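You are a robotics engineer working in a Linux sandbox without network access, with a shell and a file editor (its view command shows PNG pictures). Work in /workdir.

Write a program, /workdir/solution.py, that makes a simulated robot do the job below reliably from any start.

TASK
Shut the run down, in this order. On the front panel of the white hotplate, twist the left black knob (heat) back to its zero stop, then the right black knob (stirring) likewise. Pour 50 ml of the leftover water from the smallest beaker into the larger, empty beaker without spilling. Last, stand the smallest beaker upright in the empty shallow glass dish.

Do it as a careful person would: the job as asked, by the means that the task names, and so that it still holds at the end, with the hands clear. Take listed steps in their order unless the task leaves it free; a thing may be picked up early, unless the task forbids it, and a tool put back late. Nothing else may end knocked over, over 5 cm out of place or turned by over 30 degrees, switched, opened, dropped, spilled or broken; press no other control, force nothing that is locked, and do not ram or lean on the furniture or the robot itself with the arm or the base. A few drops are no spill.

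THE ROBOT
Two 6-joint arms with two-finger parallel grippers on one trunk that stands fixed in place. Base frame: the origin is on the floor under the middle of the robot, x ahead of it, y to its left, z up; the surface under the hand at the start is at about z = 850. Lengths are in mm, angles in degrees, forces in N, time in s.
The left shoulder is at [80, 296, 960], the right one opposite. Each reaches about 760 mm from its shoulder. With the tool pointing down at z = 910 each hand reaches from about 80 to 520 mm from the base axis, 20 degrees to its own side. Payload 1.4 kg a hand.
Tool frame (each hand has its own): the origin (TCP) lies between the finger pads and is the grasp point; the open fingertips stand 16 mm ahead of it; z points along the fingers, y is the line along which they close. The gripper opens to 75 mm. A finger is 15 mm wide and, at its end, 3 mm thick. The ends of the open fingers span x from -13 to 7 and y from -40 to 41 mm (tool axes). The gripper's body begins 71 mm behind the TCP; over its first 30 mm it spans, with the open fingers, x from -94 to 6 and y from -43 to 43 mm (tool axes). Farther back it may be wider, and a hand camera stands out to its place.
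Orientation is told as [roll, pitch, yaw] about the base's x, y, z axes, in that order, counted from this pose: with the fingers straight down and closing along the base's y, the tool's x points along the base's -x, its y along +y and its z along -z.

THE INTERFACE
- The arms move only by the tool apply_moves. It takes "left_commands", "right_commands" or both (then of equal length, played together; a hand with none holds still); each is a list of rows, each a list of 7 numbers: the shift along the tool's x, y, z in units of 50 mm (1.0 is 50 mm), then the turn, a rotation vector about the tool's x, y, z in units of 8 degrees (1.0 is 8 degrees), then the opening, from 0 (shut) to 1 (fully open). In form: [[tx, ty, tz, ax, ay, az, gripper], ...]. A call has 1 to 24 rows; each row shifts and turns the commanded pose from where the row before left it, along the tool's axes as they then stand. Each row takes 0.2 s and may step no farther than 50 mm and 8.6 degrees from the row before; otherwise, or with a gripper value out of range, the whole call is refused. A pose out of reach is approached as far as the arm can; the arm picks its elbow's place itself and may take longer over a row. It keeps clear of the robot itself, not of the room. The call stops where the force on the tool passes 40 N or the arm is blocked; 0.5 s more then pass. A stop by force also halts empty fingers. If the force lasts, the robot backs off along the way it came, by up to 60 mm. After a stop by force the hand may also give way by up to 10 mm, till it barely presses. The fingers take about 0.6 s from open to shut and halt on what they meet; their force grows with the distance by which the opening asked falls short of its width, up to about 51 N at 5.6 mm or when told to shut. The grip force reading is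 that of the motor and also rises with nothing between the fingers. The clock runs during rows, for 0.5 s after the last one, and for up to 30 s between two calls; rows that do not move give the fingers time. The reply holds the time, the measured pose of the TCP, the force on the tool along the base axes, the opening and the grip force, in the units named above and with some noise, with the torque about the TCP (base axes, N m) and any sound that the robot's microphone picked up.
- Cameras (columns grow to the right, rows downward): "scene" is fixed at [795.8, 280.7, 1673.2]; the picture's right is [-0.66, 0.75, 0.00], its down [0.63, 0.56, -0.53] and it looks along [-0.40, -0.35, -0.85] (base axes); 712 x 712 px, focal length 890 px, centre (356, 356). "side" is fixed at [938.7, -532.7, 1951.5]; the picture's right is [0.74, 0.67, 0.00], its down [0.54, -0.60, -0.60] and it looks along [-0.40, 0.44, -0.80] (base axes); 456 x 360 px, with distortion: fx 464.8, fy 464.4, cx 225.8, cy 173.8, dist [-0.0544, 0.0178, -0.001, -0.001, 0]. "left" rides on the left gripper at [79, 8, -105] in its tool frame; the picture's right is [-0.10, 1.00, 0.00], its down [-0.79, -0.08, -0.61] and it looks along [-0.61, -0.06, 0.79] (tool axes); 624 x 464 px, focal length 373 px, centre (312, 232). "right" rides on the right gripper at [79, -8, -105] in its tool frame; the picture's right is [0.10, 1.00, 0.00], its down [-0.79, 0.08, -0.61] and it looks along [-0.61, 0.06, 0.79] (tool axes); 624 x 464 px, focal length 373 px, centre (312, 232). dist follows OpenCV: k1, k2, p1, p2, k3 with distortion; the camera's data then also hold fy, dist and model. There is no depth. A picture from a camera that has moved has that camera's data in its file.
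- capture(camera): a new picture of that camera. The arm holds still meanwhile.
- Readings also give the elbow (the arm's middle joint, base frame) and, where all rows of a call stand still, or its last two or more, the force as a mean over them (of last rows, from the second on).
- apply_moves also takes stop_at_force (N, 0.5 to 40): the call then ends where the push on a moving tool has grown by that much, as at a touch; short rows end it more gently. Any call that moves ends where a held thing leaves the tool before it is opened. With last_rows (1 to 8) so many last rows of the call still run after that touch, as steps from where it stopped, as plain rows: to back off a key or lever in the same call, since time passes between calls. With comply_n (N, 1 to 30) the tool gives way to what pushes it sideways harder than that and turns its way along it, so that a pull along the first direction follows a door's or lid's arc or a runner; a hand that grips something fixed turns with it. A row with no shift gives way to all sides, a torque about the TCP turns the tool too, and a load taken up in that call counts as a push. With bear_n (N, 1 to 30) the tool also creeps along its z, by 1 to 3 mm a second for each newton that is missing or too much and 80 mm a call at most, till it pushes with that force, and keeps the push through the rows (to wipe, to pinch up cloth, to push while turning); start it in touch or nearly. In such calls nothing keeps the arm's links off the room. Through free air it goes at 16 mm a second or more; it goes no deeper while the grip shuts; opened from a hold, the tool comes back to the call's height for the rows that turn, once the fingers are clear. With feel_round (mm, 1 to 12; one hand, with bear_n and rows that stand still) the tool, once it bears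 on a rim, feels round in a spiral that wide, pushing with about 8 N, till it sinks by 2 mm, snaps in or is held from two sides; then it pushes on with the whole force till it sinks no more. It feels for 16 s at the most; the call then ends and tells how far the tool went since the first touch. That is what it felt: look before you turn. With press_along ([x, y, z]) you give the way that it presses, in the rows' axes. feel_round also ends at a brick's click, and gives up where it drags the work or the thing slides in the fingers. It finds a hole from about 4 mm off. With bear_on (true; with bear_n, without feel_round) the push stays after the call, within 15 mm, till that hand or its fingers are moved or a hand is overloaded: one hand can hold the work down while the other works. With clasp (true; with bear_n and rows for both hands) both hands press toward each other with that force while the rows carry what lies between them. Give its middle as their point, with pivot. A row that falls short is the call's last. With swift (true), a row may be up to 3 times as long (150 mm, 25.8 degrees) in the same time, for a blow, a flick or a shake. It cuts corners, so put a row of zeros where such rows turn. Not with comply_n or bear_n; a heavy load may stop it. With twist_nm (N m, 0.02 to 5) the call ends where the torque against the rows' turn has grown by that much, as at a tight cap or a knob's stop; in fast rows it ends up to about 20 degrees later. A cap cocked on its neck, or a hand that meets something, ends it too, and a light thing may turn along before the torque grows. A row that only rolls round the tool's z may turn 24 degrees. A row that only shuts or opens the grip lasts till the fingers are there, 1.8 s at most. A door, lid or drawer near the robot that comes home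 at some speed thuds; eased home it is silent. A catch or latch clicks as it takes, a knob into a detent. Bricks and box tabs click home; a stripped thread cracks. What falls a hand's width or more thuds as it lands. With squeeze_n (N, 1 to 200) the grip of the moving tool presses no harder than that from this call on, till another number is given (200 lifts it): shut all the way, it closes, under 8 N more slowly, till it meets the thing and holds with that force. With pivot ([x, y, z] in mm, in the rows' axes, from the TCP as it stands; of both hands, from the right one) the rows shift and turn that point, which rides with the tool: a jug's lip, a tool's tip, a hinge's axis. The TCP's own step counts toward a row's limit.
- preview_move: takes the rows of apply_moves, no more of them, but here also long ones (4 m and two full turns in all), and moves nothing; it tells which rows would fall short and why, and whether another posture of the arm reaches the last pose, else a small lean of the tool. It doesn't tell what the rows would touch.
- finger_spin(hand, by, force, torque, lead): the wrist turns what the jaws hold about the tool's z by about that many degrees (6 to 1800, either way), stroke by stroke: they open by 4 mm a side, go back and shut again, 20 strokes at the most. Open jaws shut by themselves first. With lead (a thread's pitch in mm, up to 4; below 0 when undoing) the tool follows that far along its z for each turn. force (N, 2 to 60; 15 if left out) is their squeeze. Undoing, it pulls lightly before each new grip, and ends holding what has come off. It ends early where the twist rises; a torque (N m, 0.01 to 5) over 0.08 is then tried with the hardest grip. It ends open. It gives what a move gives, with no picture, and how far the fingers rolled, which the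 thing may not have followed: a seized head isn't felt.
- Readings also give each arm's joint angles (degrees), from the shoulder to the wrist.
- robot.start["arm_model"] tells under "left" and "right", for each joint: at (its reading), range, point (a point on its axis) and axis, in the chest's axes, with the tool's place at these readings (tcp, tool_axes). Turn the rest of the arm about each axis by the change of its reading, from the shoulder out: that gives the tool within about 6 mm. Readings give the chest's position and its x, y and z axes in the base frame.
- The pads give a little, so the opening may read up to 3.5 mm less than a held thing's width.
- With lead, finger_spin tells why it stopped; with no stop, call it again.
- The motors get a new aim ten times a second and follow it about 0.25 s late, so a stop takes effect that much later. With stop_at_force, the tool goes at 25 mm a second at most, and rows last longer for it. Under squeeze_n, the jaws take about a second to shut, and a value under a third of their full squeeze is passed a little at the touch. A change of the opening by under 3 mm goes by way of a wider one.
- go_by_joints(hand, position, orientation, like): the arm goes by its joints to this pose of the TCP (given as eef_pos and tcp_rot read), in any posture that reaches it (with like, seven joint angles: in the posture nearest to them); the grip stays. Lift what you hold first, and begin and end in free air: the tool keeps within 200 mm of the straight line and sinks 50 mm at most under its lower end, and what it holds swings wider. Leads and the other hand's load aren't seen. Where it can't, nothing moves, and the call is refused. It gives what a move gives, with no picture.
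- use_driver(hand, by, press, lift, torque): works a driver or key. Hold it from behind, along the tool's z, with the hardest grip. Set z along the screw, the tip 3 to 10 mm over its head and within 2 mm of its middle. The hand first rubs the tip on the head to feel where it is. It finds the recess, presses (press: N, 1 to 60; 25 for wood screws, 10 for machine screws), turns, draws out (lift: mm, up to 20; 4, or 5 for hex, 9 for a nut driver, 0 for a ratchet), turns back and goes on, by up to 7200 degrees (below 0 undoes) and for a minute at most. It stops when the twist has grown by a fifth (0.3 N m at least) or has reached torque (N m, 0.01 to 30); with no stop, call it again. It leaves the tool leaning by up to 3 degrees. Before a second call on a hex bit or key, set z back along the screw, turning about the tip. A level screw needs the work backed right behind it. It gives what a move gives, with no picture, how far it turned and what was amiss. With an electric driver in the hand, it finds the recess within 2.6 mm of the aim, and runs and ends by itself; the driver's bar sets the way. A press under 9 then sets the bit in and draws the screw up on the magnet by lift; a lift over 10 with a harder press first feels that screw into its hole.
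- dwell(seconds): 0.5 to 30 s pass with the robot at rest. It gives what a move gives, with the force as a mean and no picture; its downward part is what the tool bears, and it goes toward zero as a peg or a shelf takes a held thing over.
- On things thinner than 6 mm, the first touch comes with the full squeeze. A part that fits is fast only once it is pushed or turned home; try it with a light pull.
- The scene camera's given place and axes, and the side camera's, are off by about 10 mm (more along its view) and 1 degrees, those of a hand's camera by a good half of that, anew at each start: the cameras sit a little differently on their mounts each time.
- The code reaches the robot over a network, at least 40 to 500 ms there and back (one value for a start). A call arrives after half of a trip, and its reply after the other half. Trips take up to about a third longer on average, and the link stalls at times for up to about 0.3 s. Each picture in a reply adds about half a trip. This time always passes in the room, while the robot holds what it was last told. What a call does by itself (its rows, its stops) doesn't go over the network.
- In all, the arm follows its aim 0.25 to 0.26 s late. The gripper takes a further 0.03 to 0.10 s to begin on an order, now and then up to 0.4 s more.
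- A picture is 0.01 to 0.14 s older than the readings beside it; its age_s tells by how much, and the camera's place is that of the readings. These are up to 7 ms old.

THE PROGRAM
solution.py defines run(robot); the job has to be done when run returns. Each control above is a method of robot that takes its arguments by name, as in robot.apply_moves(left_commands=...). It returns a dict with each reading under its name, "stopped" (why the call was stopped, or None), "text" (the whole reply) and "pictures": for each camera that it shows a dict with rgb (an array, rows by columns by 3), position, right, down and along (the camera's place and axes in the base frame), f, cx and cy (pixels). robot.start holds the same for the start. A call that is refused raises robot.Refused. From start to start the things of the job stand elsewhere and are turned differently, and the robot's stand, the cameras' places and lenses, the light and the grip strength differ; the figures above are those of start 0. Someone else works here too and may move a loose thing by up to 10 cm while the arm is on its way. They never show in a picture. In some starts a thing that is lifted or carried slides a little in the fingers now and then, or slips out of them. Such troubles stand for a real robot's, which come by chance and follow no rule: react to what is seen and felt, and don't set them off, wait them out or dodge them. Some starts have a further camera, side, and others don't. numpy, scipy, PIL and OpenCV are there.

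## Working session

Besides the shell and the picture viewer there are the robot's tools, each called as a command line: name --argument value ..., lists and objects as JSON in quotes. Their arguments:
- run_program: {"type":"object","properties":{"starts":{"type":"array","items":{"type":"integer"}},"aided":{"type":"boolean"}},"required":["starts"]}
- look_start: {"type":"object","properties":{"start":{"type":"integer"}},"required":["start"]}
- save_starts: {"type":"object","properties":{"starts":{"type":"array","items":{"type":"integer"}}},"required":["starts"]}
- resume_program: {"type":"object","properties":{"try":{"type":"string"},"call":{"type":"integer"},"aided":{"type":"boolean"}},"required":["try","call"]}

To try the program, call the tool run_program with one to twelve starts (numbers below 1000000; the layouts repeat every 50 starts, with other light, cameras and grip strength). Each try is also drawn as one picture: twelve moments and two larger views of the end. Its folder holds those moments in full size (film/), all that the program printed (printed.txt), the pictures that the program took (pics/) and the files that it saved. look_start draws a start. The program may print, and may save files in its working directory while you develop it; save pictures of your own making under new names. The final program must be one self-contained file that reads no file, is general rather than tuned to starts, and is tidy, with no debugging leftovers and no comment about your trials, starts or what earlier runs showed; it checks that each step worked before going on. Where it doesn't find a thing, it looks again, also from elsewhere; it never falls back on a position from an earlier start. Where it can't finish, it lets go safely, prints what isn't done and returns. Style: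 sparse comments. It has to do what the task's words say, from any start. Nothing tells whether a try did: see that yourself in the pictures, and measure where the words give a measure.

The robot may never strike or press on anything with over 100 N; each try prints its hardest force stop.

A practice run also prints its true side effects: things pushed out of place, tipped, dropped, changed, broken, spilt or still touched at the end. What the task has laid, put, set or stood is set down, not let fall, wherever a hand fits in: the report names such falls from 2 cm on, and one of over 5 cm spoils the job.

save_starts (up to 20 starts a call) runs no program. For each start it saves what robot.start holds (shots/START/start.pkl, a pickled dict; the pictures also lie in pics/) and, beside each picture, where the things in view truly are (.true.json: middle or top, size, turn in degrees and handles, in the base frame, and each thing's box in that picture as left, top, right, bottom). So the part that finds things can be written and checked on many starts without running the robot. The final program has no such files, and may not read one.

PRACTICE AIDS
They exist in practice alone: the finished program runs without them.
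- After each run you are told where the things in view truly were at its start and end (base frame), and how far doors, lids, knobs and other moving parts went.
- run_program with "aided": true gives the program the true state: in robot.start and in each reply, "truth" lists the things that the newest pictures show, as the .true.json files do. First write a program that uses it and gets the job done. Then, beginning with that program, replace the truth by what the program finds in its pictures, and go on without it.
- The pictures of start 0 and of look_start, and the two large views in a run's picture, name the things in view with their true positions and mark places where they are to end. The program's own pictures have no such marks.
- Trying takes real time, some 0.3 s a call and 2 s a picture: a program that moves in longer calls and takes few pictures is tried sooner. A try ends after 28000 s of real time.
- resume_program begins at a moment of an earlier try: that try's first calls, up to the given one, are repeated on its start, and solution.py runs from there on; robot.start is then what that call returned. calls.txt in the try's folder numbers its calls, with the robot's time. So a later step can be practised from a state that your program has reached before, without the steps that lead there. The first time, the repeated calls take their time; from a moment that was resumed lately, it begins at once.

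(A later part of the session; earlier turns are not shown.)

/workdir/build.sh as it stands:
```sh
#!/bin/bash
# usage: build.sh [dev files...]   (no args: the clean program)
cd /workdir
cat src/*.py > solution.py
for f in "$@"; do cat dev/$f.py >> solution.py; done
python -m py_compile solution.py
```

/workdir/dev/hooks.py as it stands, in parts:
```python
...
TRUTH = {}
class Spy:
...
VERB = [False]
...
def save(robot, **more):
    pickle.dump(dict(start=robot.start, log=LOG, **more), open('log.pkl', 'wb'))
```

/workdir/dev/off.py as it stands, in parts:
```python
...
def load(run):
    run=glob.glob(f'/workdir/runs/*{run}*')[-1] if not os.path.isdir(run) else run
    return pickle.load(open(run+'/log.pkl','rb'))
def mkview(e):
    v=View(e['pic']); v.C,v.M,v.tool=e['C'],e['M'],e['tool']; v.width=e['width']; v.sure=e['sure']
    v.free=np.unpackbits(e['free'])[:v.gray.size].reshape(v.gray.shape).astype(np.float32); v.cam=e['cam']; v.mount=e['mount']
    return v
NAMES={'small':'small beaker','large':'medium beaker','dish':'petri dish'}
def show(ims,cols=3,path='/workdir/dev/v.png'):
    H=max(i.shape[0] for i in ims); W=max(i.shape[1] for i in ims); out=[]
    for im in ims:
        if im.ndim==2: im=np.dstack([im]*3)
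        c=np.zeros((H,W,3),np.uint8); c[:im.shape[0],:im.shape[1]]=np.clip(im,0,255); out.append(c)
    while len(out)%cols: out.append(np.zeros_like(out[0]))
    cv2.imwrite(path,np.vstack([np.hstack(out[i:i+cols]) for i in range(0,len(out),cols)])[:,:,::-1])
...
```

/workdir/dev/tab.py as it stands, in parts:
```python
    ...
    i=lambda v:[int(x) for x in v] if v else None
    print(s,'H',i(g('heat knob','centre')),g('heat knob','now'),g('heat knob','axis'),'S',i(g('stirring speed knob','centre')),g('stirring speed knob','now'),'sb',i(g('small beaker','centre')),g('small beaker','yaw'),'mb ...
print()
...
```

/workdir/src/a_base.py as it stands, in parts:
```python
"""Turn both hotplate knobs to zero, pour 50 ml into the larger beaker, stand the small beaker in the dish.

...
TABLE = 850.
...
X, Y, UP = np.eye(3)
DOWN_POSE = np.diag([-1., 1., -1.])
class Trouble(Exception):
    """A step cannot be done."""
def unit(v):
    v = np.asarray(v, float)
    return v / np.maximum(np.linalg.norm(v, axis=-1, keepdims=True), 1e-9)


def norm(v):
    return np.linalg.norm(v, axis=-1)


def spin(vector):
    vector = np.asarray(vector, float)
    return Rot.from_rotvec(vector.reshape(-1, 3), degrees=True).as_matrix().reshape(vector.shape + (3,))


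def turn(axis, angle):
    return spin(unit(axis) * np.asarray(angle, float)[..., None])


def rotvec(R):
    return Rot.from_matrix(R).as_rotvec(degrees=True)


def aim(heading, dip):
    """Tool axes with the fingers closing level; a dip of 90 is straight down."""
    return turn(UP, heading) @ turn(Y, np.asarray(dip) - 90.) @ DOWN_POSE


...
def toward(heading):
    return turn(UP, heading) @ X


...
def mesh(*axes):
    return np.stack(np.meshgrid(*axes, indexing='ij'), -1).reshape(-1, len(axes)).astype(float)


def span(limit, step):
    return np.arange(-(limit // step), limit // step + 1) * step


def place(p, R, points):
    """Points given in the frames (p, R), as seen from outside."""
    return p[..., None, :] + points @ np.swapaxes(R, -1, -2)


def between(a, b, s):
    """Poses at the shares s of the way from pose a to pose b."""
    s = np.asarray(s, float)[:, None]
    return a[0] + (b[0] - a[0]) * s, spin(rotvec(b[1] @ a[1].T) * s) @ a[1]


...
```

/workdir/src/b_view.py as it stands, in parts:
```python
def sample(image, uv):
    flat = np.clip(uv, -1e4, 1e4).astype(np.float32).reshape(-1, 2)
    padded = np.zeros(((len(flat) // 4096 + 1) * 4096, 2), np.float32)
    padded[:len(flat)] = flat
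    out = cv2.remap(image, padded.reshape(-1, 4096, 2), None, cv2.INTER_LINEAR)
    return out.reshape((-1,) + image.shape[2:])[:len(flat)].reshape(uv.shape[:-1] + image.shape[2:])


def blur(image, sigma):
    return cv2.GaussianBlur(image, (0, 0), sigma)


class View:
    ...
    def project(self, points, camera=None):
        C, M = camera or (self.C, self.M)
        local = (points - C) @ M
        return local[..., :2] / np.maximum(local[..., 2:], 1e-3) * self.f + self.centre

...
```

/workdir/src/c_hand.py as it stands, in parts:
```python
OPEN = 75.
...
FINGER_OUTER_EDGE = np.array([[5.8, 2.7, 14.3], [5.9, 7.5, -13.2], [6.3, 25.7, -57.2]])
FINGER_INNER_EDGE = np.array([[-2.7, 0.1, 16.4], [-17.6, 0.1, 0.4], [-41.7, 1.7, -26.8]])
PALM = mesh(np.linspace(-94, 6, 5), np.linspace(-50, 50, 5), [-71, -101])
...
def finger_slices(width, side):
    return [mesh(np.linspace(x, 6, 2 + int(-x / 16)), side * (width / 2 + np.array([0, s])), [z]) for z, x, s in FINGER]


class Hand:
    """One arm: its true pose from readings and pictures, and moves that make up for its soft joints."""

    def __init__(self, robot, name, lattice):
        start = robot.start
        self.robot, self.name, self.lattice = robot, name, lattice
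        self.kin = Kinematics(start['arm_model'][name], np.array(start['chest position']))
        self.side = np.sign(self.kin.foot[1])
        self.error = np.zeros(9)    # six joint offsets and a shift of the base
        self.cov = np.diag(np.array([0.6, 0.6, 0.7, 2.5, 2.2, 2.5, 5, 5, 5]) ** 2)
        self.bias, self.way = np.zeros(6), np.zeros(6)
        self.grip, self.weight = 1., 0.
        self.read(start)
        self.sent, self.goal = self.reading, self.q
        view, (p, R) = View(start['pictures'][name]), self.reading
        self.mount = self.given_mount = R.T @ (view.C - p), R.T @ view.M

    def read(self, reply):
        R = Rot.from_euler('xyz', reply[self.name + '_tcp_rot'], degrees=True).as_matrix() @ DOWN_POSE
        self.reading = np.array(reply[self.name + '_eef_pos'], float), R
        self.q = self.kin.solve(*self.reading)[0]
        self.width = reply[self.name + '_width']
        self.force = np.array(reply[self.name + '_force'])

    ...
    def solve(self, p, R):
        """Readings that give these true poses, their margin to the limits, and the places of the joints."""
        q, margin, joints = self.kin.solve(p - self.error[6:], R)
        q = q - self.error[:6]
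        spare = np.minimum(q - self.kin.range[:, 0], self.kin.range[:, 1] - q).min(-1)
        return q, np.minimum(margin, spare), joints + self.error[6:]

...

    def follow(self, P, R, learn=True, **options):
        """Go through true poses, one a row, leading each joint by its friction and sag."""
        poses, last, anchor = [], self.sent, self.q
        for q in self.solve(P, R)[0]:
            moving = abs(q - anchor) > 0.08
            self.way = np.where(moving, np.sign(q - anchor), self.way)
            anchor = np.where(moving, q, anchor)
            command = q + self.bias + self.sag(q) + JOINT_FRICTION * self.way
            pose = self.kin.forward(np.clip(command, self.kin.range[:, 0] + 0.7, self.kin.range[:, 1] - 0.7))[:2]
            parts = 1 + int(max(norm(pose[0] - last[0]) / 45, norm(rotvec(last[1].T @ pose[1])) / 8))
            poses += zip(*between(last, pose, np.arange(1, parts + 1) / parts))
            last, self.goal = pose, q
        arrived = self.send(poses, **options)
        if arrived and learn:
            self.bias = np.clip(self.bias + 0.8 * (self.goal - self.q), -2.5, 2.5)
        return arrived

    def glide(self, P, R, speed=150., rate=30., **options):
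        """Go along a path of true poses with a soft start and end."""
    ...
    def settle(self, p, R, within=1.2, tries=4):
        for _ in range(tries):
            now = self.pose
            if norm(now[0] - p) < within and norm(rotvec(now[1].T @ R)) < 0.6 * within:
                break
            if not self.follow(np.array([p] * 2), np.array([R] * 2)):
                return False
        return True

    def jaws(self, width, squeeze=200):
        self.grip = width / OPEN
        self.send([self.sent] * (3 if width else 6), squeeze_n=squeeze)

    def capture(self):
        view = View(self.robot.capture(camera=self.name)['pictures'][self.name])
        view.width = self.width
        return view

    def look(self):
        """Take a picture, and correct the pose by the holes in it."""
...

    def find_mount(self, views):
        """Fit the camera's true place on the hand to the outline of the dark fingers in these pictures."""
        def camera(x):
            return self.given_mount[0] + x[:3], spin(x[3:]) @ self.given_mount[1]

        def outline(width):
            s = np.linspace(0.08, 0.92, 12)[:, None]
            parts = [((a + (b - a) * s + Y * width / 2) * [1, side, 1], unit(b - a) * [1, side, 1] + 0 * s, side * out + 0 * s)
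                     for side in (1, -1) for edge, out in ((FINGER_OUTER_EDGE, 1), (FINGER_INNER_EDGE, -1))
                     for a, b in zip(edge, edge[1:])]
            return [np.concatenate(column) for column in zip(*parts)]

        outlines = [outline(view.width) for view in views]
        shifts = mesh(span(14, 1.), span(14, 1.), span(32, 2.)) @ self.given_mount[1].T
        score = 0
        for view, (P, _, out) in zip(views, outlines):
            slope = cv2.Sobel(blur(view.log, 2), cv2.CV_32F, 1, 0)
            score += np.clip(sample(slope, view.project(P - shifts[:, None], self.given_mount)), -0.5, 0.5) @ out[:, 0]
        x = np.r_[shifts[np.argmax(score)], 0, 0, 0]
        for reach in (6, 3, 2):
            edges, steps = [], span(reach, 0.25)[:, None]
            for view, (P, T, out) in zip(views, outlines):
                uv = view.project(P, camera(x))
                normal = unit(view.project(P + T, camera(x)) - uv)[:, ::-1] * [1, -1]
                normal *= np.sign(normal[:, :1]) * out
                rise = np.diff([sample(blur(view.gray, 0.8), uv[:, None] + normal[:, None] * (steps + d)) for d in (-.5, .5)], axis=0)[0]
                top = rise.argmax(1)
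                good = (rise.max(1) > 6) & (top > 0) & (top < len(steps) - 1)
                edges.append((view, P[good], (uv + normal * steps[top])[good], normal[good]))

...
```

View /workdir/dev/v.png

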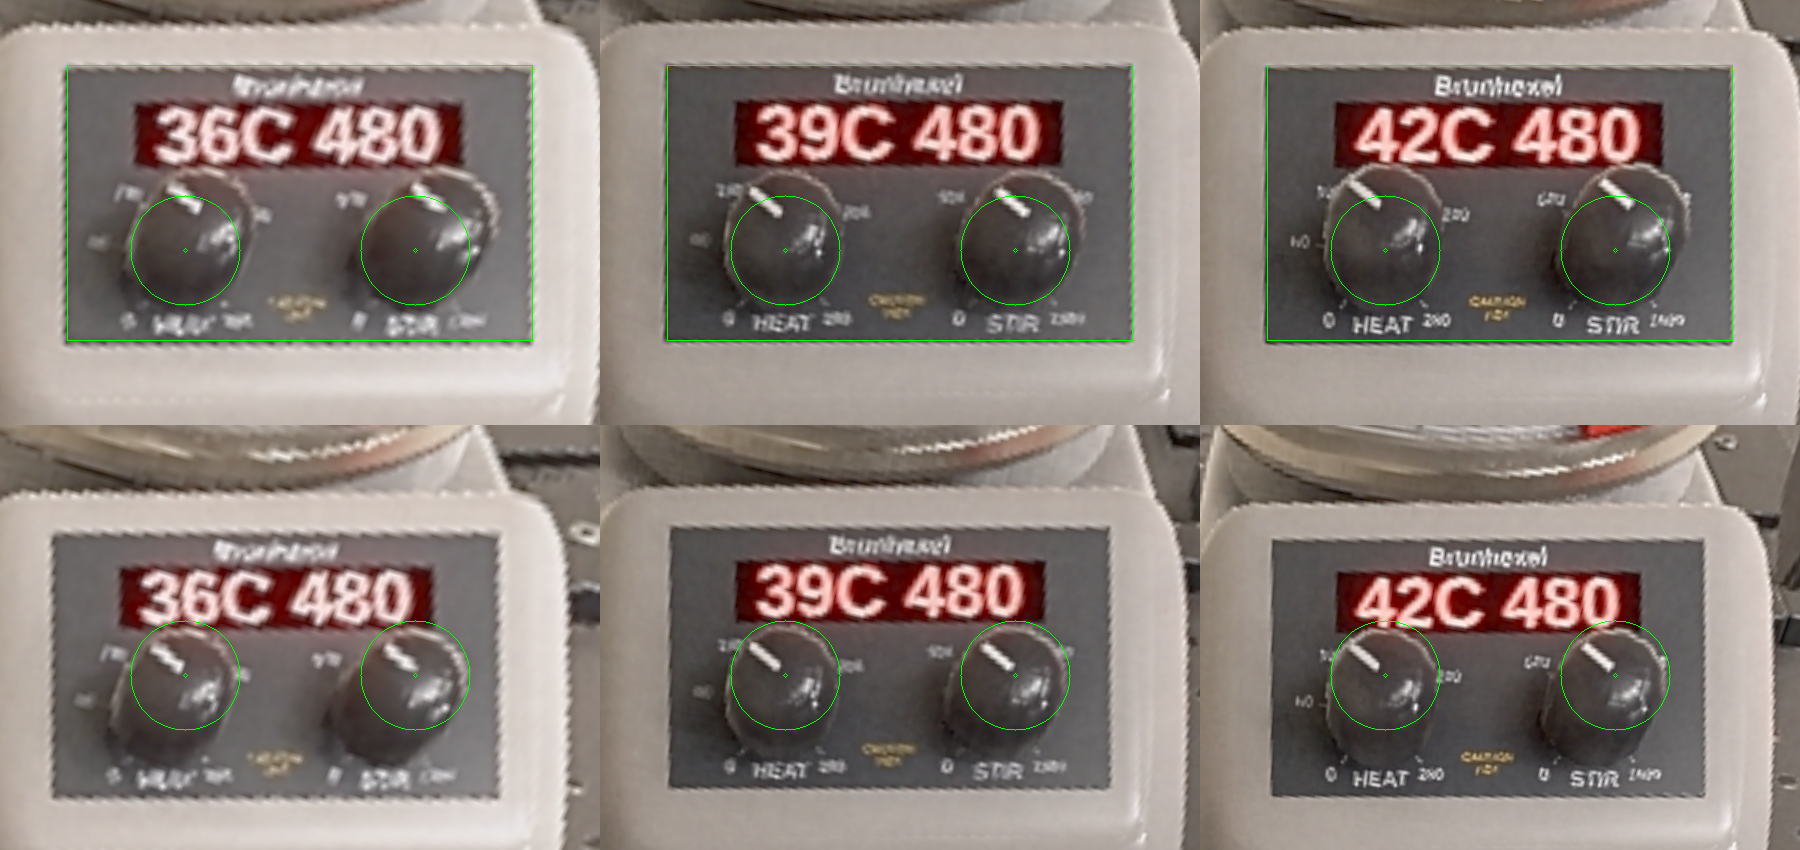

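```bash
cd /workdir; python - <<'E'
s=open('src/c_hand.py').read()
i=s.index("    def find_mount(self, views):")
s=s[:i]+'''    def find_mount(self, views):
        """Fit the camera's true place on the hand to the outline of the dark fingers in these pictures."""
        def camera(x):
            return self.given_mount[0] + x[:3], spin(x[3:]) @ self.given_mount[1]

        def outline(view, x):
            P, T, out = finger_outline(view.width)
            uv = view.project(P, camera(x))
            normal = unit(view.project(P + T, camera(x)) - uv)[:, ::-1] * [1, -1]
            return uv, normal * np.sign(normal[:, :1]) * out

        shifts = mesh(span(14, 1.), span(14, 1.), span(32, 2.)) @ self.given_mount[1].T
        score = 0
        for view in views:
            P, _, out = finger_outline(view.width)
            slope = cv2.Sobel(blur(view.log, 2), cv2.CV_32F, 1, 0)
            score += np.clip(sample(slope, view.project(P - shifts[:, None], self.given_mount)), -0.5, 0.5) @ out[:, 0]
        x, share = fit_outline(views, outline, np.r_[shifts[np.argmax(score)], 0, 0, 0], [20, 20, 20, 0.4, 0.4, 0.4])
        self.mount = camera(x)
        self.mount_fit = share
        return share > 0.5
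'''
s=s.replace('''class Hand:
''','''def finger_outline(width):
    """Points on the fingers' edges as the camera sees them, their tangents, and the side on which the air is."""
    s = np.linspace(0.08, 0.92, 12)[:, None]
    parts = [((a + (b - a) * s + Y * width / 2) * [1, side, 1], unit(b - a) * [1, side, 1] + 0 * s, side * out + 0 * s)
             for side in (1, -1) for edge, out in ((FINGER_OUTER_EDGE, 1), (FINGER_INNER_EDGE, -1))
             for a, b in zip(edge, edge[1:])]
    return [np.concatenate(column) for column in zip(*parts)]


class Hand:
''')
s=s.replace("self.grip, self.weight = 1., 0.","self.grip, self.weight, self.held = 1., 0., None")
s=s.replace("def follow(self, P, R, learn=True, **options):","def follow(self, P, R, learn=0.4, **options):")
s=s.replace("""        if arrived and learn:
            self.bias = np.clip(self.bias + 0.8 * (self.goal - self.q), -2.5, 2.5)""","""        if arrived:
            self.bias = np.clip(self.bias + learn * (self.goal - self.q), -2.5, 2.5)""")
s=s.replace("if not self.follow(np.array([p] * 2), np.array([R] * 2)):","if not self.follow(np.array([p] * 2), np.array([R] * 2), learn=0.7):")
open('src/c_hand.py','w').write(s)
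s=open('src/b_view.py').read()
s+='''

def fit_outline(views, outline, x, spread):
    """Least-squares x for outline(view, x), which gives pixels on an edge and normals to its brighter side.

    Also returns the share of the points that lie on an edge in the end.
    """
    for reach in (6, 3, 2):
        edges, steps, count = [], span(reach, 0.25)[:, None], 0
        for view in views:
            uv, normal = outline(view, x)
            smooth = blur(view.gray, 0.8)
            rise = np.subtract(*(sample(smooth, uv[:, None] + normal[:, None] * (steps + d)) for d in (0.5, -0.5)))
            top = rise.argmax(1)
            good = (rise.max(1) > 5) & (top > 0) & (top < len(steps) - 1) & (sample(view.free, uv) > 0.99)
            edges.append((view, good, uv + normal * steps[top], normal))
            count += len(uv)

        def misfit(x):
            misses = [np.sum((outline(view, x)[0] - uv) * normal, 1)[good] / 0.4 for view, good, uv, normal in edges]
            return np.concatenate(misses + [x / spread])

        fit = least_squares(misfit, x, loss='cauchy')
        x = fit.x
    return x, np.sum(abs(fit.fun[:-len(x)]) < 2) / count
'''
open('src/b_view.py','w').write(s)
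E
cat > src/d_sight.py <<'E'


class Glass:
    """A round vessel: the radii of its wall, rim and base as they show in a picture, and its height."""

    def __init__(self, name, wall, rim, base, height):
        self.name, self.wall, self.rim, self.base, self.height = name, wall, rim, base, height

    def outline(self, foot, axes, eye, grown=0.):
        """Points on the rim, the base and the two sides as seen from the eye, and their tangents."""
        angle = np.arange(0, 360, 9.)
        P = [np.broadcast_to(toward(angle) * (r + grown) + UP * z, foot.shape[:-1] + (len(angle), 3))
             for r, z in ((self.rim, self.height + grown / 2), (self.base, 1.5 - grown / 2))]
        T = [toward(angle + 90)] * 2
        local = ((eye - foot)[..., None, :] @ axes) * [1, 1, 0]
        share = np.minimum(self.wall / norm(local), 0.99)[..., None]
        heights = np.linspace(0.08, 0.88, int(10 * self.height / self.wall))[:, None] * UP * self.height
        for side in (1, -1):
            out = unit(local) * share + side * np.cross(UP, unit(local)) * np.sqrt(1 - share ** 2)
            P.append(out * (self.wall + grown) + heights)
            T.append(UP + 0 * heights)
        return place(foot, axes, np.concatenate(P, -2)), np.concatenate(T) @ np.swapaxes(axes, -1, -2)


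SMALL = Glass('small beaker', 25.2, 27.8, 23.5, 70.)
LARGE = Glass('larger beaker', 33.7, 37., 32., 95.)
DISH = Glass('dish', 43.4, 43.4, 43., 13.5)
GLASSES = LARGE, SMALL, DISH


def edge_field(view, sigma):
    """Direction of the edges as a doubled angle, of length near 1 where they stand out of the grain."""
    if sigma not in view.fields:
        smooth = blur(np.sqrt(view.gray + 4), 0.8)
        gx, gy = cv2.Scharr(smooth, -1, 1, 0), cv2.Scharr(smooth, -1, 0, 1)
        xx, xy, yy = (blur(a, sigma) for a in (gx * gx, gx * gy, gy * gy))
        strength = xx + yy + 4 * np.percentile((xx + yy)[view.free > 0], 25)
        view.fields[sigma] = np.dstack([(yy - xx) / strength, -2 * xy / strength])
    return np.dstack([view.fields[sigma] * view.free[..., None], view.free])


def agreement(view, field, P, T):
    """How well the picture's edges run along the tangents T at the points P, and whether these are in view."""
    uv = view.project(P)
    u, v = np.moveaxis(unit(view.project(P + T) - uv), -1, 0)
    found = sample(field, uv)
    return found[..., 0] * (u * u - v * v) + found[..., 1] * 2 * u * v, found[..., 2]


def glass_score(views, glass, spots, sigma, grown=0.):
    """Mean agreement with the glass standing at each of the spots, and the number of whole views behind it."""
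    feet = np.c_[spots, np.full(len(spots), TABLE)]
    total, seen = np.zeros((2, len(feet)))
    for view in views:
        field = edge_field(view, sigma)
        near = np.flatnonzero((abs(view.project(feet + UP * glass.height / 2) - view.centre) < view.centre + 60).all(1))
        for part in np.array_split(near, len(near) // 3000 + 1):
            fit, known = agreement(view, field, *glass.outline(feet[part], np.eye(3), view.C, grown))
            total[part] += fit.mean(1)
            seen[part] += known.mean(1)
    return total / (seen + 0.15), seen


def match_glass(views, glass, spots):
    """The best place for the glass near these spots, how far it stands out of its surroundings, and how much is seen."""
    spots = spots[np.argsort(-glass_score(views, glass, spots, 1.8)[0])[:600]]
    contrast = glass_score(views, glass, spots, 1.8)[0] - np.maximum(glass_score(views, glass, spots, 1.8, 8.)[0], 0)
    spots = spots[np.argmax(contrast)] + mesh(span(5, 0.5), span(5, 0.5))
    score, seen = glass_score(views, glass, spots, 1.)
    best = np.argmax(score)
    return spots[best], score[best] - max(glass_score(views, glass, spots[best, None], 1., 8.)[0][0], 0), seen[best]


KNOB_HEIGHT = 16.
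KNOB_SIDE = {'heat': 23., 'stirring': -23.}
KNOB_ZERO = 140.    # the pointer's angle at the stop, anticlockwise from straight up


class Panel:
    """The hotplate's sloping panel. Its origin lies between the knobs; its axes are up the slope, left and outward."""
    HEIGHT, SLOPE = TABLE + 65, 35.
    BORDER = np.r_[mesh([-18.4, 36.7], span(42, 6.), [0]), mesh(np.arange(-14, 34, 5.), [-46.6, 46.6], [0])]
    OUTWARD = np.r_[np.repeat([-X, X], 15, 0), np.tile([-Y, Y], (10, 1))]
    DISPLAY = mesh([19, 23, 27], span(28, 4.), [0])

    def __init__(self, origin, heading):
        self.origin, self.heading = origin, heading
        self.axes = turn(UP, heading) @ turn(Y, -self.SLOPE)

    def pixels(self, view, points):
        return view.project(place(self.origin, self.axes, points))

    @classmethod
    def search(cls, views):
        """The dark rectangle on white with red digits, or None."""
        tries = mesh(np.arange(450, 850, 4.), np.arange(-150, 400, 4.), span(24, 12.))
        origins = np.c_[tries[:, :2], np.full(len(tries), cls.HEIGHT)]
        score = np.zeros(len(tries))
        for view in views:
            rgb = blur(view.rgb.astype(np.float32), 1.5)
            red = np.clip((rgb[..., 0] - rgb[..., 1:].max(-1)) / 50, 0, 1) * view.free
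            near = np.flatnonzero(sample(red, cls(origins, tries[:, 2]).pixels(view, cls.DISPLAY[::4])).mean(1) > 0.25)
            panels = cls(origins[near], tries[near, 2])
            layers = np.dstack([view.log, view.free, red])
            inner, outer = (sample(layers, panels.pixels(view, cls.BORDER + s * cls.OUTWARD)) for s in (-3, 3))
            step = np.clip((outer[..., 0] - inner[..., 0]) / 0.5, -1, 1) - inner[..., 2] - outer[..., 2]
            score[near] += np.maximum((step * inner[..., 1] * outer[..., 1]).mean(1), 0)
        best = np.argmax(score)
        cls.last_score = score[best]
        return cls(origins[best], tries[best, 2]).refined(views) if score[best] > 0.4 else None

    def refined(self, views):
        def moved(x):
            return Panel(self.origin * [1, 1, 0] + UP * self.HEIGHT + x[:3], self.heading + x[3])

        def outline(view, x):
            uv = moved(x).pixels(view, self.BORDER)
            along = unit(moved(x).pixels(view, self.BORDER + np.cross(UP, self.OUTWARD)) - uv)
            return uv, along[:, ::-1] * [-1, 1]

        x, share = fit_outline(views, outline, np.zeros(4), [6, 6, 0.7, 1.5])
        Panel.last_share = share
        return moved(x) if share * len(views) > 0.35 else None

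    def read_knob(self, view, knob):
        """Degrees by which the knob stands off its zero stop, or None if its pointer does not show."""
        tries = mesh(np.arange(-150, 160, 2.), span(1.5, 0.5))
        along, across = toward(tries[:, :1]), toward(tries[:, :1] + 90)
        line = [0, KNOB_SIDE[knob], KNOB_HEIGHT] + along * np.arange(3, 8.6, 0.5)[:, None] + across * tries[:, 1:, None]
        layers = np.dstack([view.log, view.free])
        middle, left, right = (sample(layers, self.pixels(view, line + across * s)) for s in (0, 1.7, -1.7))
        ridge = (middle[..., 0] - np.maximum(left[..., 0], right[..., 0])) * middle[..., 1]
        score = (ridge.mean(1) + np.percentile(ridge, 20, axis=1)) / 2 * (1 - 0.05 * tries[:, 1] ** 2)
        Panel.last_ridge = score.max()
        return KNOB_ZERO - tries[np.argmax(score), 0] if score.max() > 0.2 else None
E
cat > src/e_room.py <<'E'


def solid(*outside):
    """Signed distance to a body, from the distances to the outside of its faces."""
    outside = np.stack(np.broadcast_arrays(*outside), -1)
    return norm(np.maximum(outside, 0)) + np.minimum(outside.max(-1), 0)


def hand_body(width, held):
    """Balls (centres in the tool frame, radii) that stand for the hand and what it holds."""
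    parts = [(np.concatenate(finger_slices(width, 1) + finger_slices(width, -1)), 1), (PALM, 4),
             (mesh([-44], [0], [-125, -160]), 36), (mesh([88], [0], [-117]), 24),
             (np.linspace([0, 0, -138], [70, 0, -122], 4), 10)]
    if held:
        wall = (toward(np.arange(0, 360, 30.))[:, None] * 27 + np.linspace(0, SMALL.height, 5)[:, None] * UP).reshape(-1, 3)
        parts.append((place(*held, wall), 1))
    return np.concatenate([p for p, _ in parts]), np.concatenate([np.full(len(p), r) for p, r in parts])


class Room:
    """Where things stand, and ways for a hand between them."""

    def __init__(self, hands):
        self.hands, self.spot, self.panel = hands, {}, None

    def gap(self, points, skip=()):
        height = points[..., 2] - TABLE
        gaps = [height + 12]
        for glass, spot in self.spot.items():
            if glass not in skip:
                gaps.append(solid(norm(points[..., :2] - spot) - glass.rim - 2, height - glass.height - 1))
        if self.panel:
            ahead, left, up = np.moveaxis((points - self.panel.origin) @ turn(UP, self.panel.heading), -1, 0)
            gaps.append(solid(40 - ahead, abs(left) - 80))    # the cell and its tubes
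            gaps.append(solid(95 - ahead, up + 5))    # the racks
            gaps.append(solid(200 - left, -330 - ahead))    # the hoses by the wall
            if Panel not in skip:
                off_panel = (points - self.panel.origin) @ self.panel.axes[:, 2]
                gaps.append(solid(-27 - ahead, abs(left) - 77, off_panel - KNOB_HEIGHT * (abs(left) < 45)))
        return np.min(gaps, 0)

    def clearance(self, hand, P, R, width=None, held=None, skip=()):
        """Least gap round hand and arm at these poses, and the margin to the limits of the reach."""
        centres, radii = hand_body(hand.width if width is None else width, held)
        _, margin, joints = hand.solve(P, R)
        arm = np.array([[0.6, 0.4, 0], [0.3, 0.7, 0], [0, 1, 0], [0, 0, 1]]) @ joints
        points, radii = np.concatenate([place(P, R, centres), arm], -2), np.r_[radii, 35, 35, 42, 42]
        gap = (self.gap(points, skip) - radii).min(-1)
        for other in self.hands:
            if other is not hand:
                balls = np.r_[other.solve(*other.pose)[2], place(*other.pose, np.array([[-30, 0, -60], [60, 0, -120]]))]
                for ball, radius in zip(balls, (60, 55, 55, 85, 50)):
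                    gap = np.minimum(gap, (norm(points - ball) - radii).min(-1) - radius)
        return gap, margin

    def route(self, hand, p, R, skip=()):
        """Poses from where the hand is to (p, R): the straight way, lifted or drawn back where that is needed."""
        start = hand.pose
        count = int(max(norm(p - start[0]) / 20, norm(rotvec(R @ start[1].T)) / 6)) + 3
        shape = count, 12, 5
        cells = mesh(*map(np.arange, shape))

        def poses(cells):
            P, turned = between(start, (p, R), cells[:, 0] / (count - 1))
            return P + cells[:, 1:2] * 17 * UP + cells[:, 2:] * 35 * unit((hand.kin.foot - P) * [1, 1, 0]), turned

        P, turned = poses(cells)
        gap, margin = self.clearance(hand, P, turned, held=hand.held, skip=skip)
        ends = [0, np.ravel_multi_index((count - 1, 0, 0), shape)]
        free = (gap > min(6, gap[ends].min() - 1)) & (margin > min(1.5, margin[ends].min() - 0.5))
        toll = 1 + 40 * np.maximum(1 - gap / 25, 0) ** 2 + 10 * np.maximum(1 - margin / 6, 0) ** 2
        if hand.held:
            toll += (P[:, 2] - TABLE) / 60
        beside = (cells[:, None] + mesh(*[[-1, 0, 1]] * 3)).astype(int)
        a, k = np.nonzero(((beside >= 0) & (beside < shape)).all(-1) & free[:, None])
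        b = np.ravel_multi_index(beside[a, k].T, shape)
        a, b = a[free[b]], b[free[b]]
        length = norm(P[a] - P[b]) + 5 * abs(cells[a, 0] - cells[b, 0])
        graph = coo_matrix((length * (toll[a] + toll[b]) + 1e-3, (a, b)), shape=(len(cells),) * 2)
        before = dijkstra(graph.tocsr(), indices=0, return_predecessors=True)[1]
        path = ends[1:]
        while path[-1] > 0:
            path.append(before[path[-1]])
        if path[-1] < 0:
            raise Trouble(f'the {hand.name} hand has no free way')
        path = cells[path[::-1]]
        path[1:-1] = (path[:-2] + 2 * path[1:-1] + path[2:]) / 4
        return poses(path[1:])
E
cat > src/f_job.py <<'E'


SURVEY = {'left': [((340, 80, 1060), -12, 62), ((330, 210, 1060), -3, 62), ((430, 150, 1030), -5, 70), ((420, 20, 1030), -22, 68)],
          'right': [((330, -270, 1060), 8, 62), ((350, -100, 1060), 15, 62), ((440, -220, 1030), 10, 70), ((440, -80, 1030), 22, 68)]}
PARK = {'left': (np.array([320., 220, 1065]), aim(-10, 36)), 'right': (np.array([320., -300, 1065]), aim(10, 36))}
BENCH = mesh(np.arange(290, 770, 3.5), np.arange(-420, 400, 3.5))
SURE = 0.24    # least contrast of a glass that is taken as found


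class Job:
    def __init__(self, robot):
        self.robot = robot
        lattice = {}
        self.hands = [Hand(robot, name, lattice) for name in ('left', 'right')]
        self.room = Room(self.hands)

    def travel(self, hand, p, R, skip=()):
        pace = dict(speed=100, rate=25) if hand.held else {}
        if not hand.glide(*self.room.route(hand, p, R, skip), **pace):
            raise Again(f'the {hand.name} arm was stopped on its way')

    def park(self, hand):
        if norm(hand.pose[0] - PARK[hand.name][0]) > 30:
            self.travel(hand, *PARK[hand.name])

    def make_way(self, hand):
        for other in self.hands:
            if other is not hand:
                self.park(other)

    def prepare(self):
        """Lift the hands off the table and find where their cameras sit."""
        for hand in self.hands:
            p, R = hand.pose
            hand.line(p * [1, 1, 0] + UP * (TABLE + 135), R)
            views = []
            for heading in (0, -12, -24):
                p, R = PARK[hand.name]
                hand.line(p, turn(UP, heading * hand.side) @ R)
                for width in (30, OPEN):
                    hand.jaws(width)
                    views.append(hand.capture())
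                if hand.find_mount(views):
                    break
            else:
                raise Trouble(f'the {hand.name} camera does not show the fingers')

    def open_spots(self, glass, spots):
        return spots[self.room.gap(np.c_[spots, np.full(len(spots), TABLE + 10)], [glass]) > 20]

    def survey(self):
        """Find the hotplate and all the glass, from more places if need be."""
        room, views = self.room, {hand: [] for hand in self.hands}
        for first in (0, 2):
            for hand in self.hands[::-1]:
                self.make_way(hand)
                for p, heading, dip in SURVEY[hand.name][first:first + 2]:
                    self.travel(hand, np.array(p, float), aim(heading, dip))
                    views[hand].append(hand.look())
            everything = [view for group in views.values() for view in group if view.sure]
            room.panel = room.panel or Panel.search([view for view in views[self.hands[0]] if view.sure])
            room.spot = {}
            for glass in GLASSES:
                spot, contrast, seen = match_glass(everything, glass, self.open_spots(glass, BENCH))
                note('survey', glass, spot, contrast, seen)
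                if contrast > SURE:
                    room.spot[glass] = spot
            if room.panel and len(room.spot) == len(GLASSES):
                return
        raise Trouble('not everything could be found')

    def knob_poses(self, knob, lean, rolls, out=0.):
        """Tool poses with the fingertips beside the knob, leaning off its axis toward the camera's side."""
        panel = self.room.panel
        R = panel.axes @ DOWN_POSE @ turn(UP, rolls) @ turn(Y, -lean)
        height = 3.5 + 8.5 * np.sin(np.radians(lean)) + 8.4 * np.cos(np.radians(lean)) + out
        return panel.origin + panel.axes @ [0, KNOB_SIDE[knob], height] - R @ [-2.5, 0, 8], R

    def plan_stroke(self, knob, angle):
        """Hand, lean, first roll and length of the longest stroke up to this angle that is free and in reach."""
        rolls, merits = span(110, 5.), []
        for hand in self.hands:
            for lean in np.arange(0, 41, 5.):
                gap, margin = np.min([self.room.clearance(hand, *self.knob_poses(knob, lean, rolls, out), 40, skip=[Panel])
                                      for out in (0, 30)], 0)
                merit = np.minimum(gap, 22) + np.minimum(margin, 14) - 0.3 * lean - 0.02 * abs(rolls)
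                merits.append((hand, lean, np.where((gap > 7) & (margin > 3), merit, -np.inf)))
        for steps in range(int(np.ceil(min(angle, 120) / 5)), 2, -1):
            merit, hand, lean, roll = max(((merit[i - steps:i + 1].min(), hand, lean, rolls[i]) for hand, lean, merit in merits
                                           for i in range(steps, len(rolls))), key=lambda option: option[0])
            if merit > -np.inf:
                return hand, lean, roll, min(5 * steps, angle)
        return None

    def look_at_panel(self, hand):
        view = self.see(hand)
        panel = self.room.panel.refined([view])
        note('panel', panel)
        self.room.panel = panel or self.room.panel
        return view

    def see(self, hand):
        return hand.look()

    def read_knob(self, knob, hand):
        for out, roll in ((0, 0), (70, 0), (90, 25), (90, -25)):
            if out:
                self.travel(hand, *self.knob_poses(knob, 15, roll, out))
            view = self.look_at_panel(hand)
            angle = self.room.panel.read_knob(view, knob)
            note('knob', knob, angle)
            if angle is not None:
                return angle
        raise Trouble(f'the pointer of the {knob} knob does not show')

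    def zero_knob(self, knob):
        hand = self.hands[0]
        angle = self.read_knob(knob, hand)
        for _ in range(10):
            stroke = self.plan_stroke(knob, max(angle, 5) + 12)
            note('stroke', stroke)
            if stroke is None:
                raise Trouble(f'the {knob} knob is out of reach')
            hand, lean, roll, length = stroke
            self.make_way(hand)
            self.travel(hand, *self.knob_poses(knob, lean, roll, 30), skip=[Panel])
            self.look_at_panel(hand)
            hand.jaws(40)
            for out in (15, 0):
                pose = self.knob_poses(knob, lean, roll, out)
                hand.line(*pose, speed=40)
                hand.settle(*pose)
                self.look_at_panel(hand)
            hand.jaws(0, 12)
            note('gripped', hand.width)
            if 16 < hand.width < 28:
                hand.glide(*self.knob_poses(knob, lean, roll - np.linspace(0, length, 25)[1:]), rate=25, learn=0)
            note('turned', knob, hand)
            hand.jaws(40)
            p, R = hand.pose
            hand.line(p + self.room.panel.axes[:, 2] * 30, R, speed=50)
            hand.jaws(OPEN)
            reached = length > angle + 6
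            angle = self.read_knob(knob, hand)
            if reached and angle < 7:
                return
        raise Trouble(f'the {knob} knob does not go to its stop')


class Again(Exception):
    """Something has changed; the step has to start over."""
E
cat >> dev/hooks.py <<'E'
def tr(name): return TRUTH.get(name, {})
NAMES = {SMALL: 'small beaker', LARGE: 'medium beaker', DISH: 'petri dish'}
def note(kind, *a):
    if kind in ('survey', 'track'):
        g, spot, c, seen = a[:4]
        t = tr(NAMES[g]).get('centre')
        print(f' {kind} {g.name} {spot} c {c:.2f} seen {seen:.2f}', 'err', None if t is None else spot - t[:2], *a[4:])
    elif kind == 'panel':
        p = a[0]; t = tr('heat knob').get('pivot')
        print('  panel', None if p is None else (p.origin, round(p.heading, 1), None if t is None else p.origin - t + [0, 23, 0]), round(Panel.last_share, 2))
    elif kind == 'knob':
        print(' knob', a, f'ridge {Panel.last_ridge:.2f}', 'true', tr('heat knob').get('now'), tr('stirring speed knob').get('now'))
    else:
        print(' ' + kind, *[tuple(getattr(y, 'name', y) for y in x) if isinstance(x, tuple) else getattr(x, 'name', x) for x in a])
E
cat > dev/x2.py <<'E'

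import traceback
def run(robot):
    robot = Spy(robot)
    job = Job(robot)
    try:
        job.prepare(); print([(h.mount_fit, h.mount[0] - h.given_mount[0]) for h in job.hands])
        job.survey(); print('panel score', Panel.last_score); note('panel', job.room.panel)
        VERB[0] = True
        for k in KNOB_SIDE: job.zero_knob(k)
        job.park(job.hands[0])
    except Exception: print(traceback.format_exc())
    save(robot)
E
cat > dev/g1.py <<'E'
exec(open('dev/off.py').read())
GL={'small':SMALL,'large':LARGE,'dish':DISH}
for run in sys.argv[1:]:
    D=load(run)
    vs=[(i,mkview(e)) for i,e in enumerate(D['log']) if 'C' in e]
    T=D['log'][-1]['truth']
    t0=time.time(); p=Panel.search([v for i,v in vs[:2]]); print(p.origin,p.heading,Panel.last_score,Panel.last_share,T['heat knob']['pivot'],time.time()-t0)
    print([(p.read_knob(v,'heat'),p.read_knob(v,'stirring'),round(Panel.last_ridge,2)) for i,v in vs])
    for k,g in GL.items():
        t=np.array(T[NAMES[k]]['centre'][:2]); far=norm(BENCH-t)>25; line=''
        for i,v in vs+[(-1,None)]:
            V=[v] if v else [vs[j][1] for j in (0,1,4,5)]
            t0=time.time(); a=match_glass(V,g,BENCH[~far]); b=match_glass(V,g,BENCH[far]); line+=f' [{i}] {a[1]:.2f}/{b[1]:.2f} v{a[2]:.1f}'
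        print(run,k,a[0]-t,line,round(time.time()-t0,1))
E
python dev/g1.py 007_start50 007_start58
```

```text
[677.  117.  914.7] 0.17122095917855096 1.148563712835312 0.74 [669.0, 138.0, 915.0] 0.5117526054382324
[(np.float64(98.0), np.float64(94.0), np.float64(0.4)), (None, np.float64(92.0), np.float64(0.52)), (np.float64(96.0), np.float64(88.0), np.float64(0.63)), (np.float64(90.0), np.float64(90.0), np.float64(0.91)), (np.float64(92.0), np.float64(90.0), np.float64(0.5)), (np.float64(94.0), np.float64(94.0), np.float64(0.62)), (np.float64(90.0), np.float64(90.0), np.float64(0.71)), (np.float64(96.0), np.float64(88.0), np.float64(0.74))]
007_start50 small [8. 2.]  [4] 0.46/0.32 v0.5 [5] 0.48/0.12 v1.0 [6] 0.49/0.35 v0.4 [7] 0.52/0.37 v0.8 [8] 0.55/0.30 v1.0 [9] 0.54/0.35 v1.0 [10] 0.58/0.30 v1.0 [11] 0.54/0.45 v0.9 [-1] 0.58/0.21 v3.5 3.0
007_start50 large [8.5 1.5]  [4] 0.00/0.31 v0.0 [5] 0.34/0.34 v1.0 [6] 0.00/0.41 v0.0 [7] 0.34/0.25 v0.9 [8] 0.49/0.16 v1.0 [9] 0.52/0.30 v0.8 [10] 0.60/0.27 v1.0 [11] 0.36/0.36 v0.1 [-1] 0.49/0.16 v2.8 2.9
007_start50 dish [7.5 3. ]  [4] 0.33/0.32 v1.0 [5] 0.28/0.25 v1.0 [6] 0.39/0.36 v1.0 [7] 0.35/0.27 v1.0 [8] 0.45/0.22 v1.0 [9] 0.31/0.27 v1.0 [10] 0.41/0.19 v1.0 [11] 0.37/0.35 v1.0 [-1] 0.35/0.12 v4.0 1.7
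[716.8 214.5 914.5] 0.21447293813444304 1.2329207956790924 0.77 [719.0, 238.0, 915.0] 0.5355849266052246
[(np.float64(96.0), np.float64(92.0), np.float64(0.42)), (np.float64(96.0), None, np.float64(0.0)), (None, np.float64(94.0), np.float64(0.77)), (None, np.float64(110.0), np.float64(1.03)), (np.float64(94.0), np.float64(96.0), np.float64(0.53)), (None, None, np.float64(0.08)), (np.float64(88.0), None, np.float64(0.0)), (None, np.float64(256.0), np.float64(0.2))]
007_start58 small [-2.5  0. ]  [4] 0.43/0.36 v1.0 [5] 0.50/0.01 v1.0 [6] 0.58/0.32 v1.0 [7] 0.46/0.27 v0.6 [8] 0.41/0.38 v0.6 [9] 0.51/0.41 v1.0 [10] 0.44/0.35 v0.6 [11] 0.49/0.27 v1.0 [-1] 0.54/0.27 v3.6 2.8
007_start58 large [-3.   0.5]  [4] 0.48/0.36 v1.0 [5] 0.43/0.41 v0.4 [6] 0.40/0.30 v0.8 [7] 0.40/0.30 v0.5 [8] 0.42/0.32 v1.0 [9] 0.44/0.34 v0.9 [10] 0.47/0.35 v1.0 [11] 0.48/0.27 v1.0 [-1] 0.52/0.22 v3.3 2.8
007_start58 dish [-2.5 -0.5]  [4] 0.40/0.32 v1.0 [5] 0.44/0.22 v1.0 [6] 0.44/0.19 v1.0 [7] 0.00/0.31 v0.0 [8] 0.24/0.30 v0.1 [9] 0.39/0.26 v1.0 [10] 0.00/0.34 v0.0 [11] 0.39/0.24 v1.0 [-1] 0.45/0.26 v3.0 1.6
```

```bash
cd /workdir; sed -i 's/^SURE = 0.24/SURE = 0.3/' src/f_job.py; ./build.sh hooks x2
```

```text
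(no output)
```

run_program --starts '[52]' --aided true

```text
start 52: the program ran to its end; ended at 158 s after 94 calls; force stops 0; side effects: none; picture: runs/008_start52/film.png
truly, at the start (base frame, mm): heat knob middle [614.0, 188.0, 922.0], turned to 90.0 degrees (shut 0.0, open 280.0); stirring speed knob middle [614.0, 142.0, 922.0], turned to 90.0 degrees (shut 0.0, open 280.0); small beaker middle [445.0, -19.0, 886.0], turned 65.0 degrees; medium beaker middle [494.0, -251.0, 898.0], turned -166.0 degrees; petri dish middle [464.0, 204.0, 857.0], turned 38.0 degrees; red crocodile clip middle [571.0, -471.0, 855.0], turned 0.0 degrees; purge tube connector middle [682.0, 165.0, 1019.0], turned -90.0 degrees; hotplate stirrer middle [708.0, 165.0, 1051.0], turned -90.0 degrees; purge tube middle [715.0, 212.0, 1036.0]; cell stand middle [750.0, 168.0, 953.0], turned -90.0 degrees; vent tube middle [752.0, 248.0, 1028.0]; glass cell middle [761.0, 158.0, 988.0], turned -90.0 degrees; cell cap middle [748.0, 165.0, 1024.0], turned -90.0 degrees; rinse beaker middle [802.0, 300.0, 895.0], turned -108.0 degrees; paper strip middle [748.0, -318.0, 850.0], its own corners [[718.0, -46.0, 850.0], [719.0, -590.0, 850.0], [777.0, -590.0, 850.0], [776.0, -46.0, 850.0]], 100% lying open
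truly, at the end (base frame, mm): heat knob middle [614.0, 188.0, 922.0], turned to 0.0 degrees (shut 0.0, open 280.0); stirring speed knob middle [614.0, 142.0, 922.0], turned to 0.1 degrees (shut 0.0, open 280.0); small beaker middle [445.0, -19.0, 886.0], turned 65.0 degrees; medium beaker middle [494.0, -251.0, 898.0], turned -166.0 degrees; petri dish middle [464.0, 204.0, 857.0], turned 38.0 degrees; red crocodile clip middle [571.0, -471.0, 855.0], turned 0.0 degrees; purge tube connector middle [682.0, 165.0, 1019.0], turned -90.0 degrees; purge tube middle [715.0, 212.0, 1036.0]; cell cap middle [748.0, 165.0, 1024.0], turned -90.0 degrees; vent tube middle [752.0, 248.0, 1028.0]; hotplate stirrer middle [708.0, 165.0, 1051.0], turned -90.0 degrees; glass cell middle [761.0, 158.0, 988.0], turned -90.0 degrees; cell stand middle [750.0, 168.0, 953.0], turned -90.0 degrees
truly, parts that move: heat knob turns from 0 (shut) to 280 (open) degrees: 90 at the start, -0 to 90 on the way, 0 at the end; stirring speed knob turns from 0 (shut) to 280 (open) degrees: 90 at the start, -0 to 90 on the way, 0.1 at the end; boss head clamp slides from -40 (shut) to 60 (open) mm: -20 at the start, -20 to -20 on the way, -20 at the end; clamp thumb screw turns from 0 (shut) to 180 (open) degrees: 0 at the start, 0 to 0 on the way, 0 at the end
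0.11, 0.46, 0.2, -0.1, 0.07, 0.04] bias [ 0.  -0.4  0.2 -0.3  0.1 -0.1] F [-6.1  2.4 -1. ] w 40.0 []
  c81 t135.7 left rows 2 p [597.  142.2 948.3] qerr [-0.08, 0.48, -0.26, 0.47, 0.12, 0.16] bias [ 0.1 -0.2  0.3 -0.4  0.1 -0.1] F [ 0.2 -0.9  1.7] w 40.0 []
  c82 t136.8 left rows 2 p [596.  145.3 944.7] qerr [0.1, 0.1, -0.11, -0.13, -0.15, -0.26] bias [ 0.   0.1  0.1 -0.   0.2  0. ] F [-4.9  1.2 -0.6] w 40.0 []
  c83 t137.9 left rows 2 p [597.  141.9 945. ] qerr [-0.11, -0.1, 0.21, -0.03, 0.16, 0.27] bias [ 0.1  0.2  0.  -0.1  0.1 -0.1] F [-5.2  2.7 -1.1] w 40.0 []
  c84 t139.0 left rows 2 p [597.4 145.3 944.4] qerr [0.12, -0.08, -0.04, 0.18, -0.28, 0.0] bias [ 0.   0.1  0.2 -0.1  0.2  0. ] F [ 4.4 -2.8  0.6] w 40.0 []
  [23] c85 look left  sure True score 50 jump [-0.2 -2.  -1.1] [-0.2  0.  -0.3] tcp [596.8 142.7 943.5]
  panel (array([616.5, 164.5, 915. ]), np.float64(0.4), array([-2.5, -0.5, -0. ])) 0.74
  c86 t140.9 left rows 4 p [605.2 144.2 932.3] qerr [-0.02, 0.1, -0.03, -0.09, -0.13, -0.05] bias [ 0.1  0.1  0.1 -0.  -0.   0. ] F [-6.1  2.  -0.9] w 40.0 []
  [24] c87 look left  sure False score 29 jump [0. 0. 0.] [0. 0. 0.] tcp [605.2 144.2 932.3]
  panel (array([616.5, 164.7, 914.4]), np.float64(0.3), array([-2.5, -0.3, -0.6])) 0.72
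  c88 t144.6 left rows 6 p [604.6 144.9 930.6] qerr [0.04, -0.24, 0.46, -0.76, -0.03, -0.35] bias [ 0.1  0.1  0.1 -0.1 -0.1  0. ] F [-2.  -0.7  1.1] w 22.4 []
 gripped 22.4
  c89 t146.9 left rows 8 p [603.1 143.6 929.9] qerr [-0.11, 0.15, -0.27, -0.31, 0.17, 1.14] bias [ 0.1  0.1  0.1 -0.1 -0.1  0. ] F [-6.1  2.6  0.9] w 22.6 []
 turned stirring left
  c90 t149.2 left rows 3 p [602.8 142.5 930.2] qerr [-0.24, 0.26, -0.44, -0.17, 0.14, 1.35] bias [ 0.1  0.1  0.1 -0.1 -0.1  0. ] F [ 0.4  0.1 -0.4] w 39.6 []
  c91 t151.1 left rows 6 p [585.  142.1 948.3] qerr [0.03, -0.41, -0.51, 0.36, 0.27, -0.05] bias [ 0.1  0.1  0.1 -0.1 -0.1  0. ] F [ 7.8 -1.8  1.1] w 39.6 []
  c92 t153.4 left rows 3 p [585.3 142.8 948. ] qerr [0.1, -0.44, -0.52, 0.4, 0.26, -0.06] bias [ 0.1 -0.  -0.1  0.1  0.   0. ] F [-0.7  0.6 -0.1] w 74.6 []
  [25] c93 look left  sure True score 57 jump [1.2 0.4 1. ] [ 0.3  0.  -0.1] tcp [586.4 143.6 948.5]
  panel (array([616.4, 163.4, 915.1]), np.float64(-0.1), array([-2.6, -1.6,  0.1])) 0.84
 knob ('stirring', np.float64(-4.0)) ridge 1.00 true 0.0 0.1
  c94 t157.8 left rows 15 p [ 320.6  219.7 1066.4] qerr [-0.17, -0.07, 0.22, 0.04, -0.26, -0.08] bias [ 0.1 -0.  -0.1  0.1  0.   0. ] F [ 2.2 -0.2  1.5] w 74.6 []
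```

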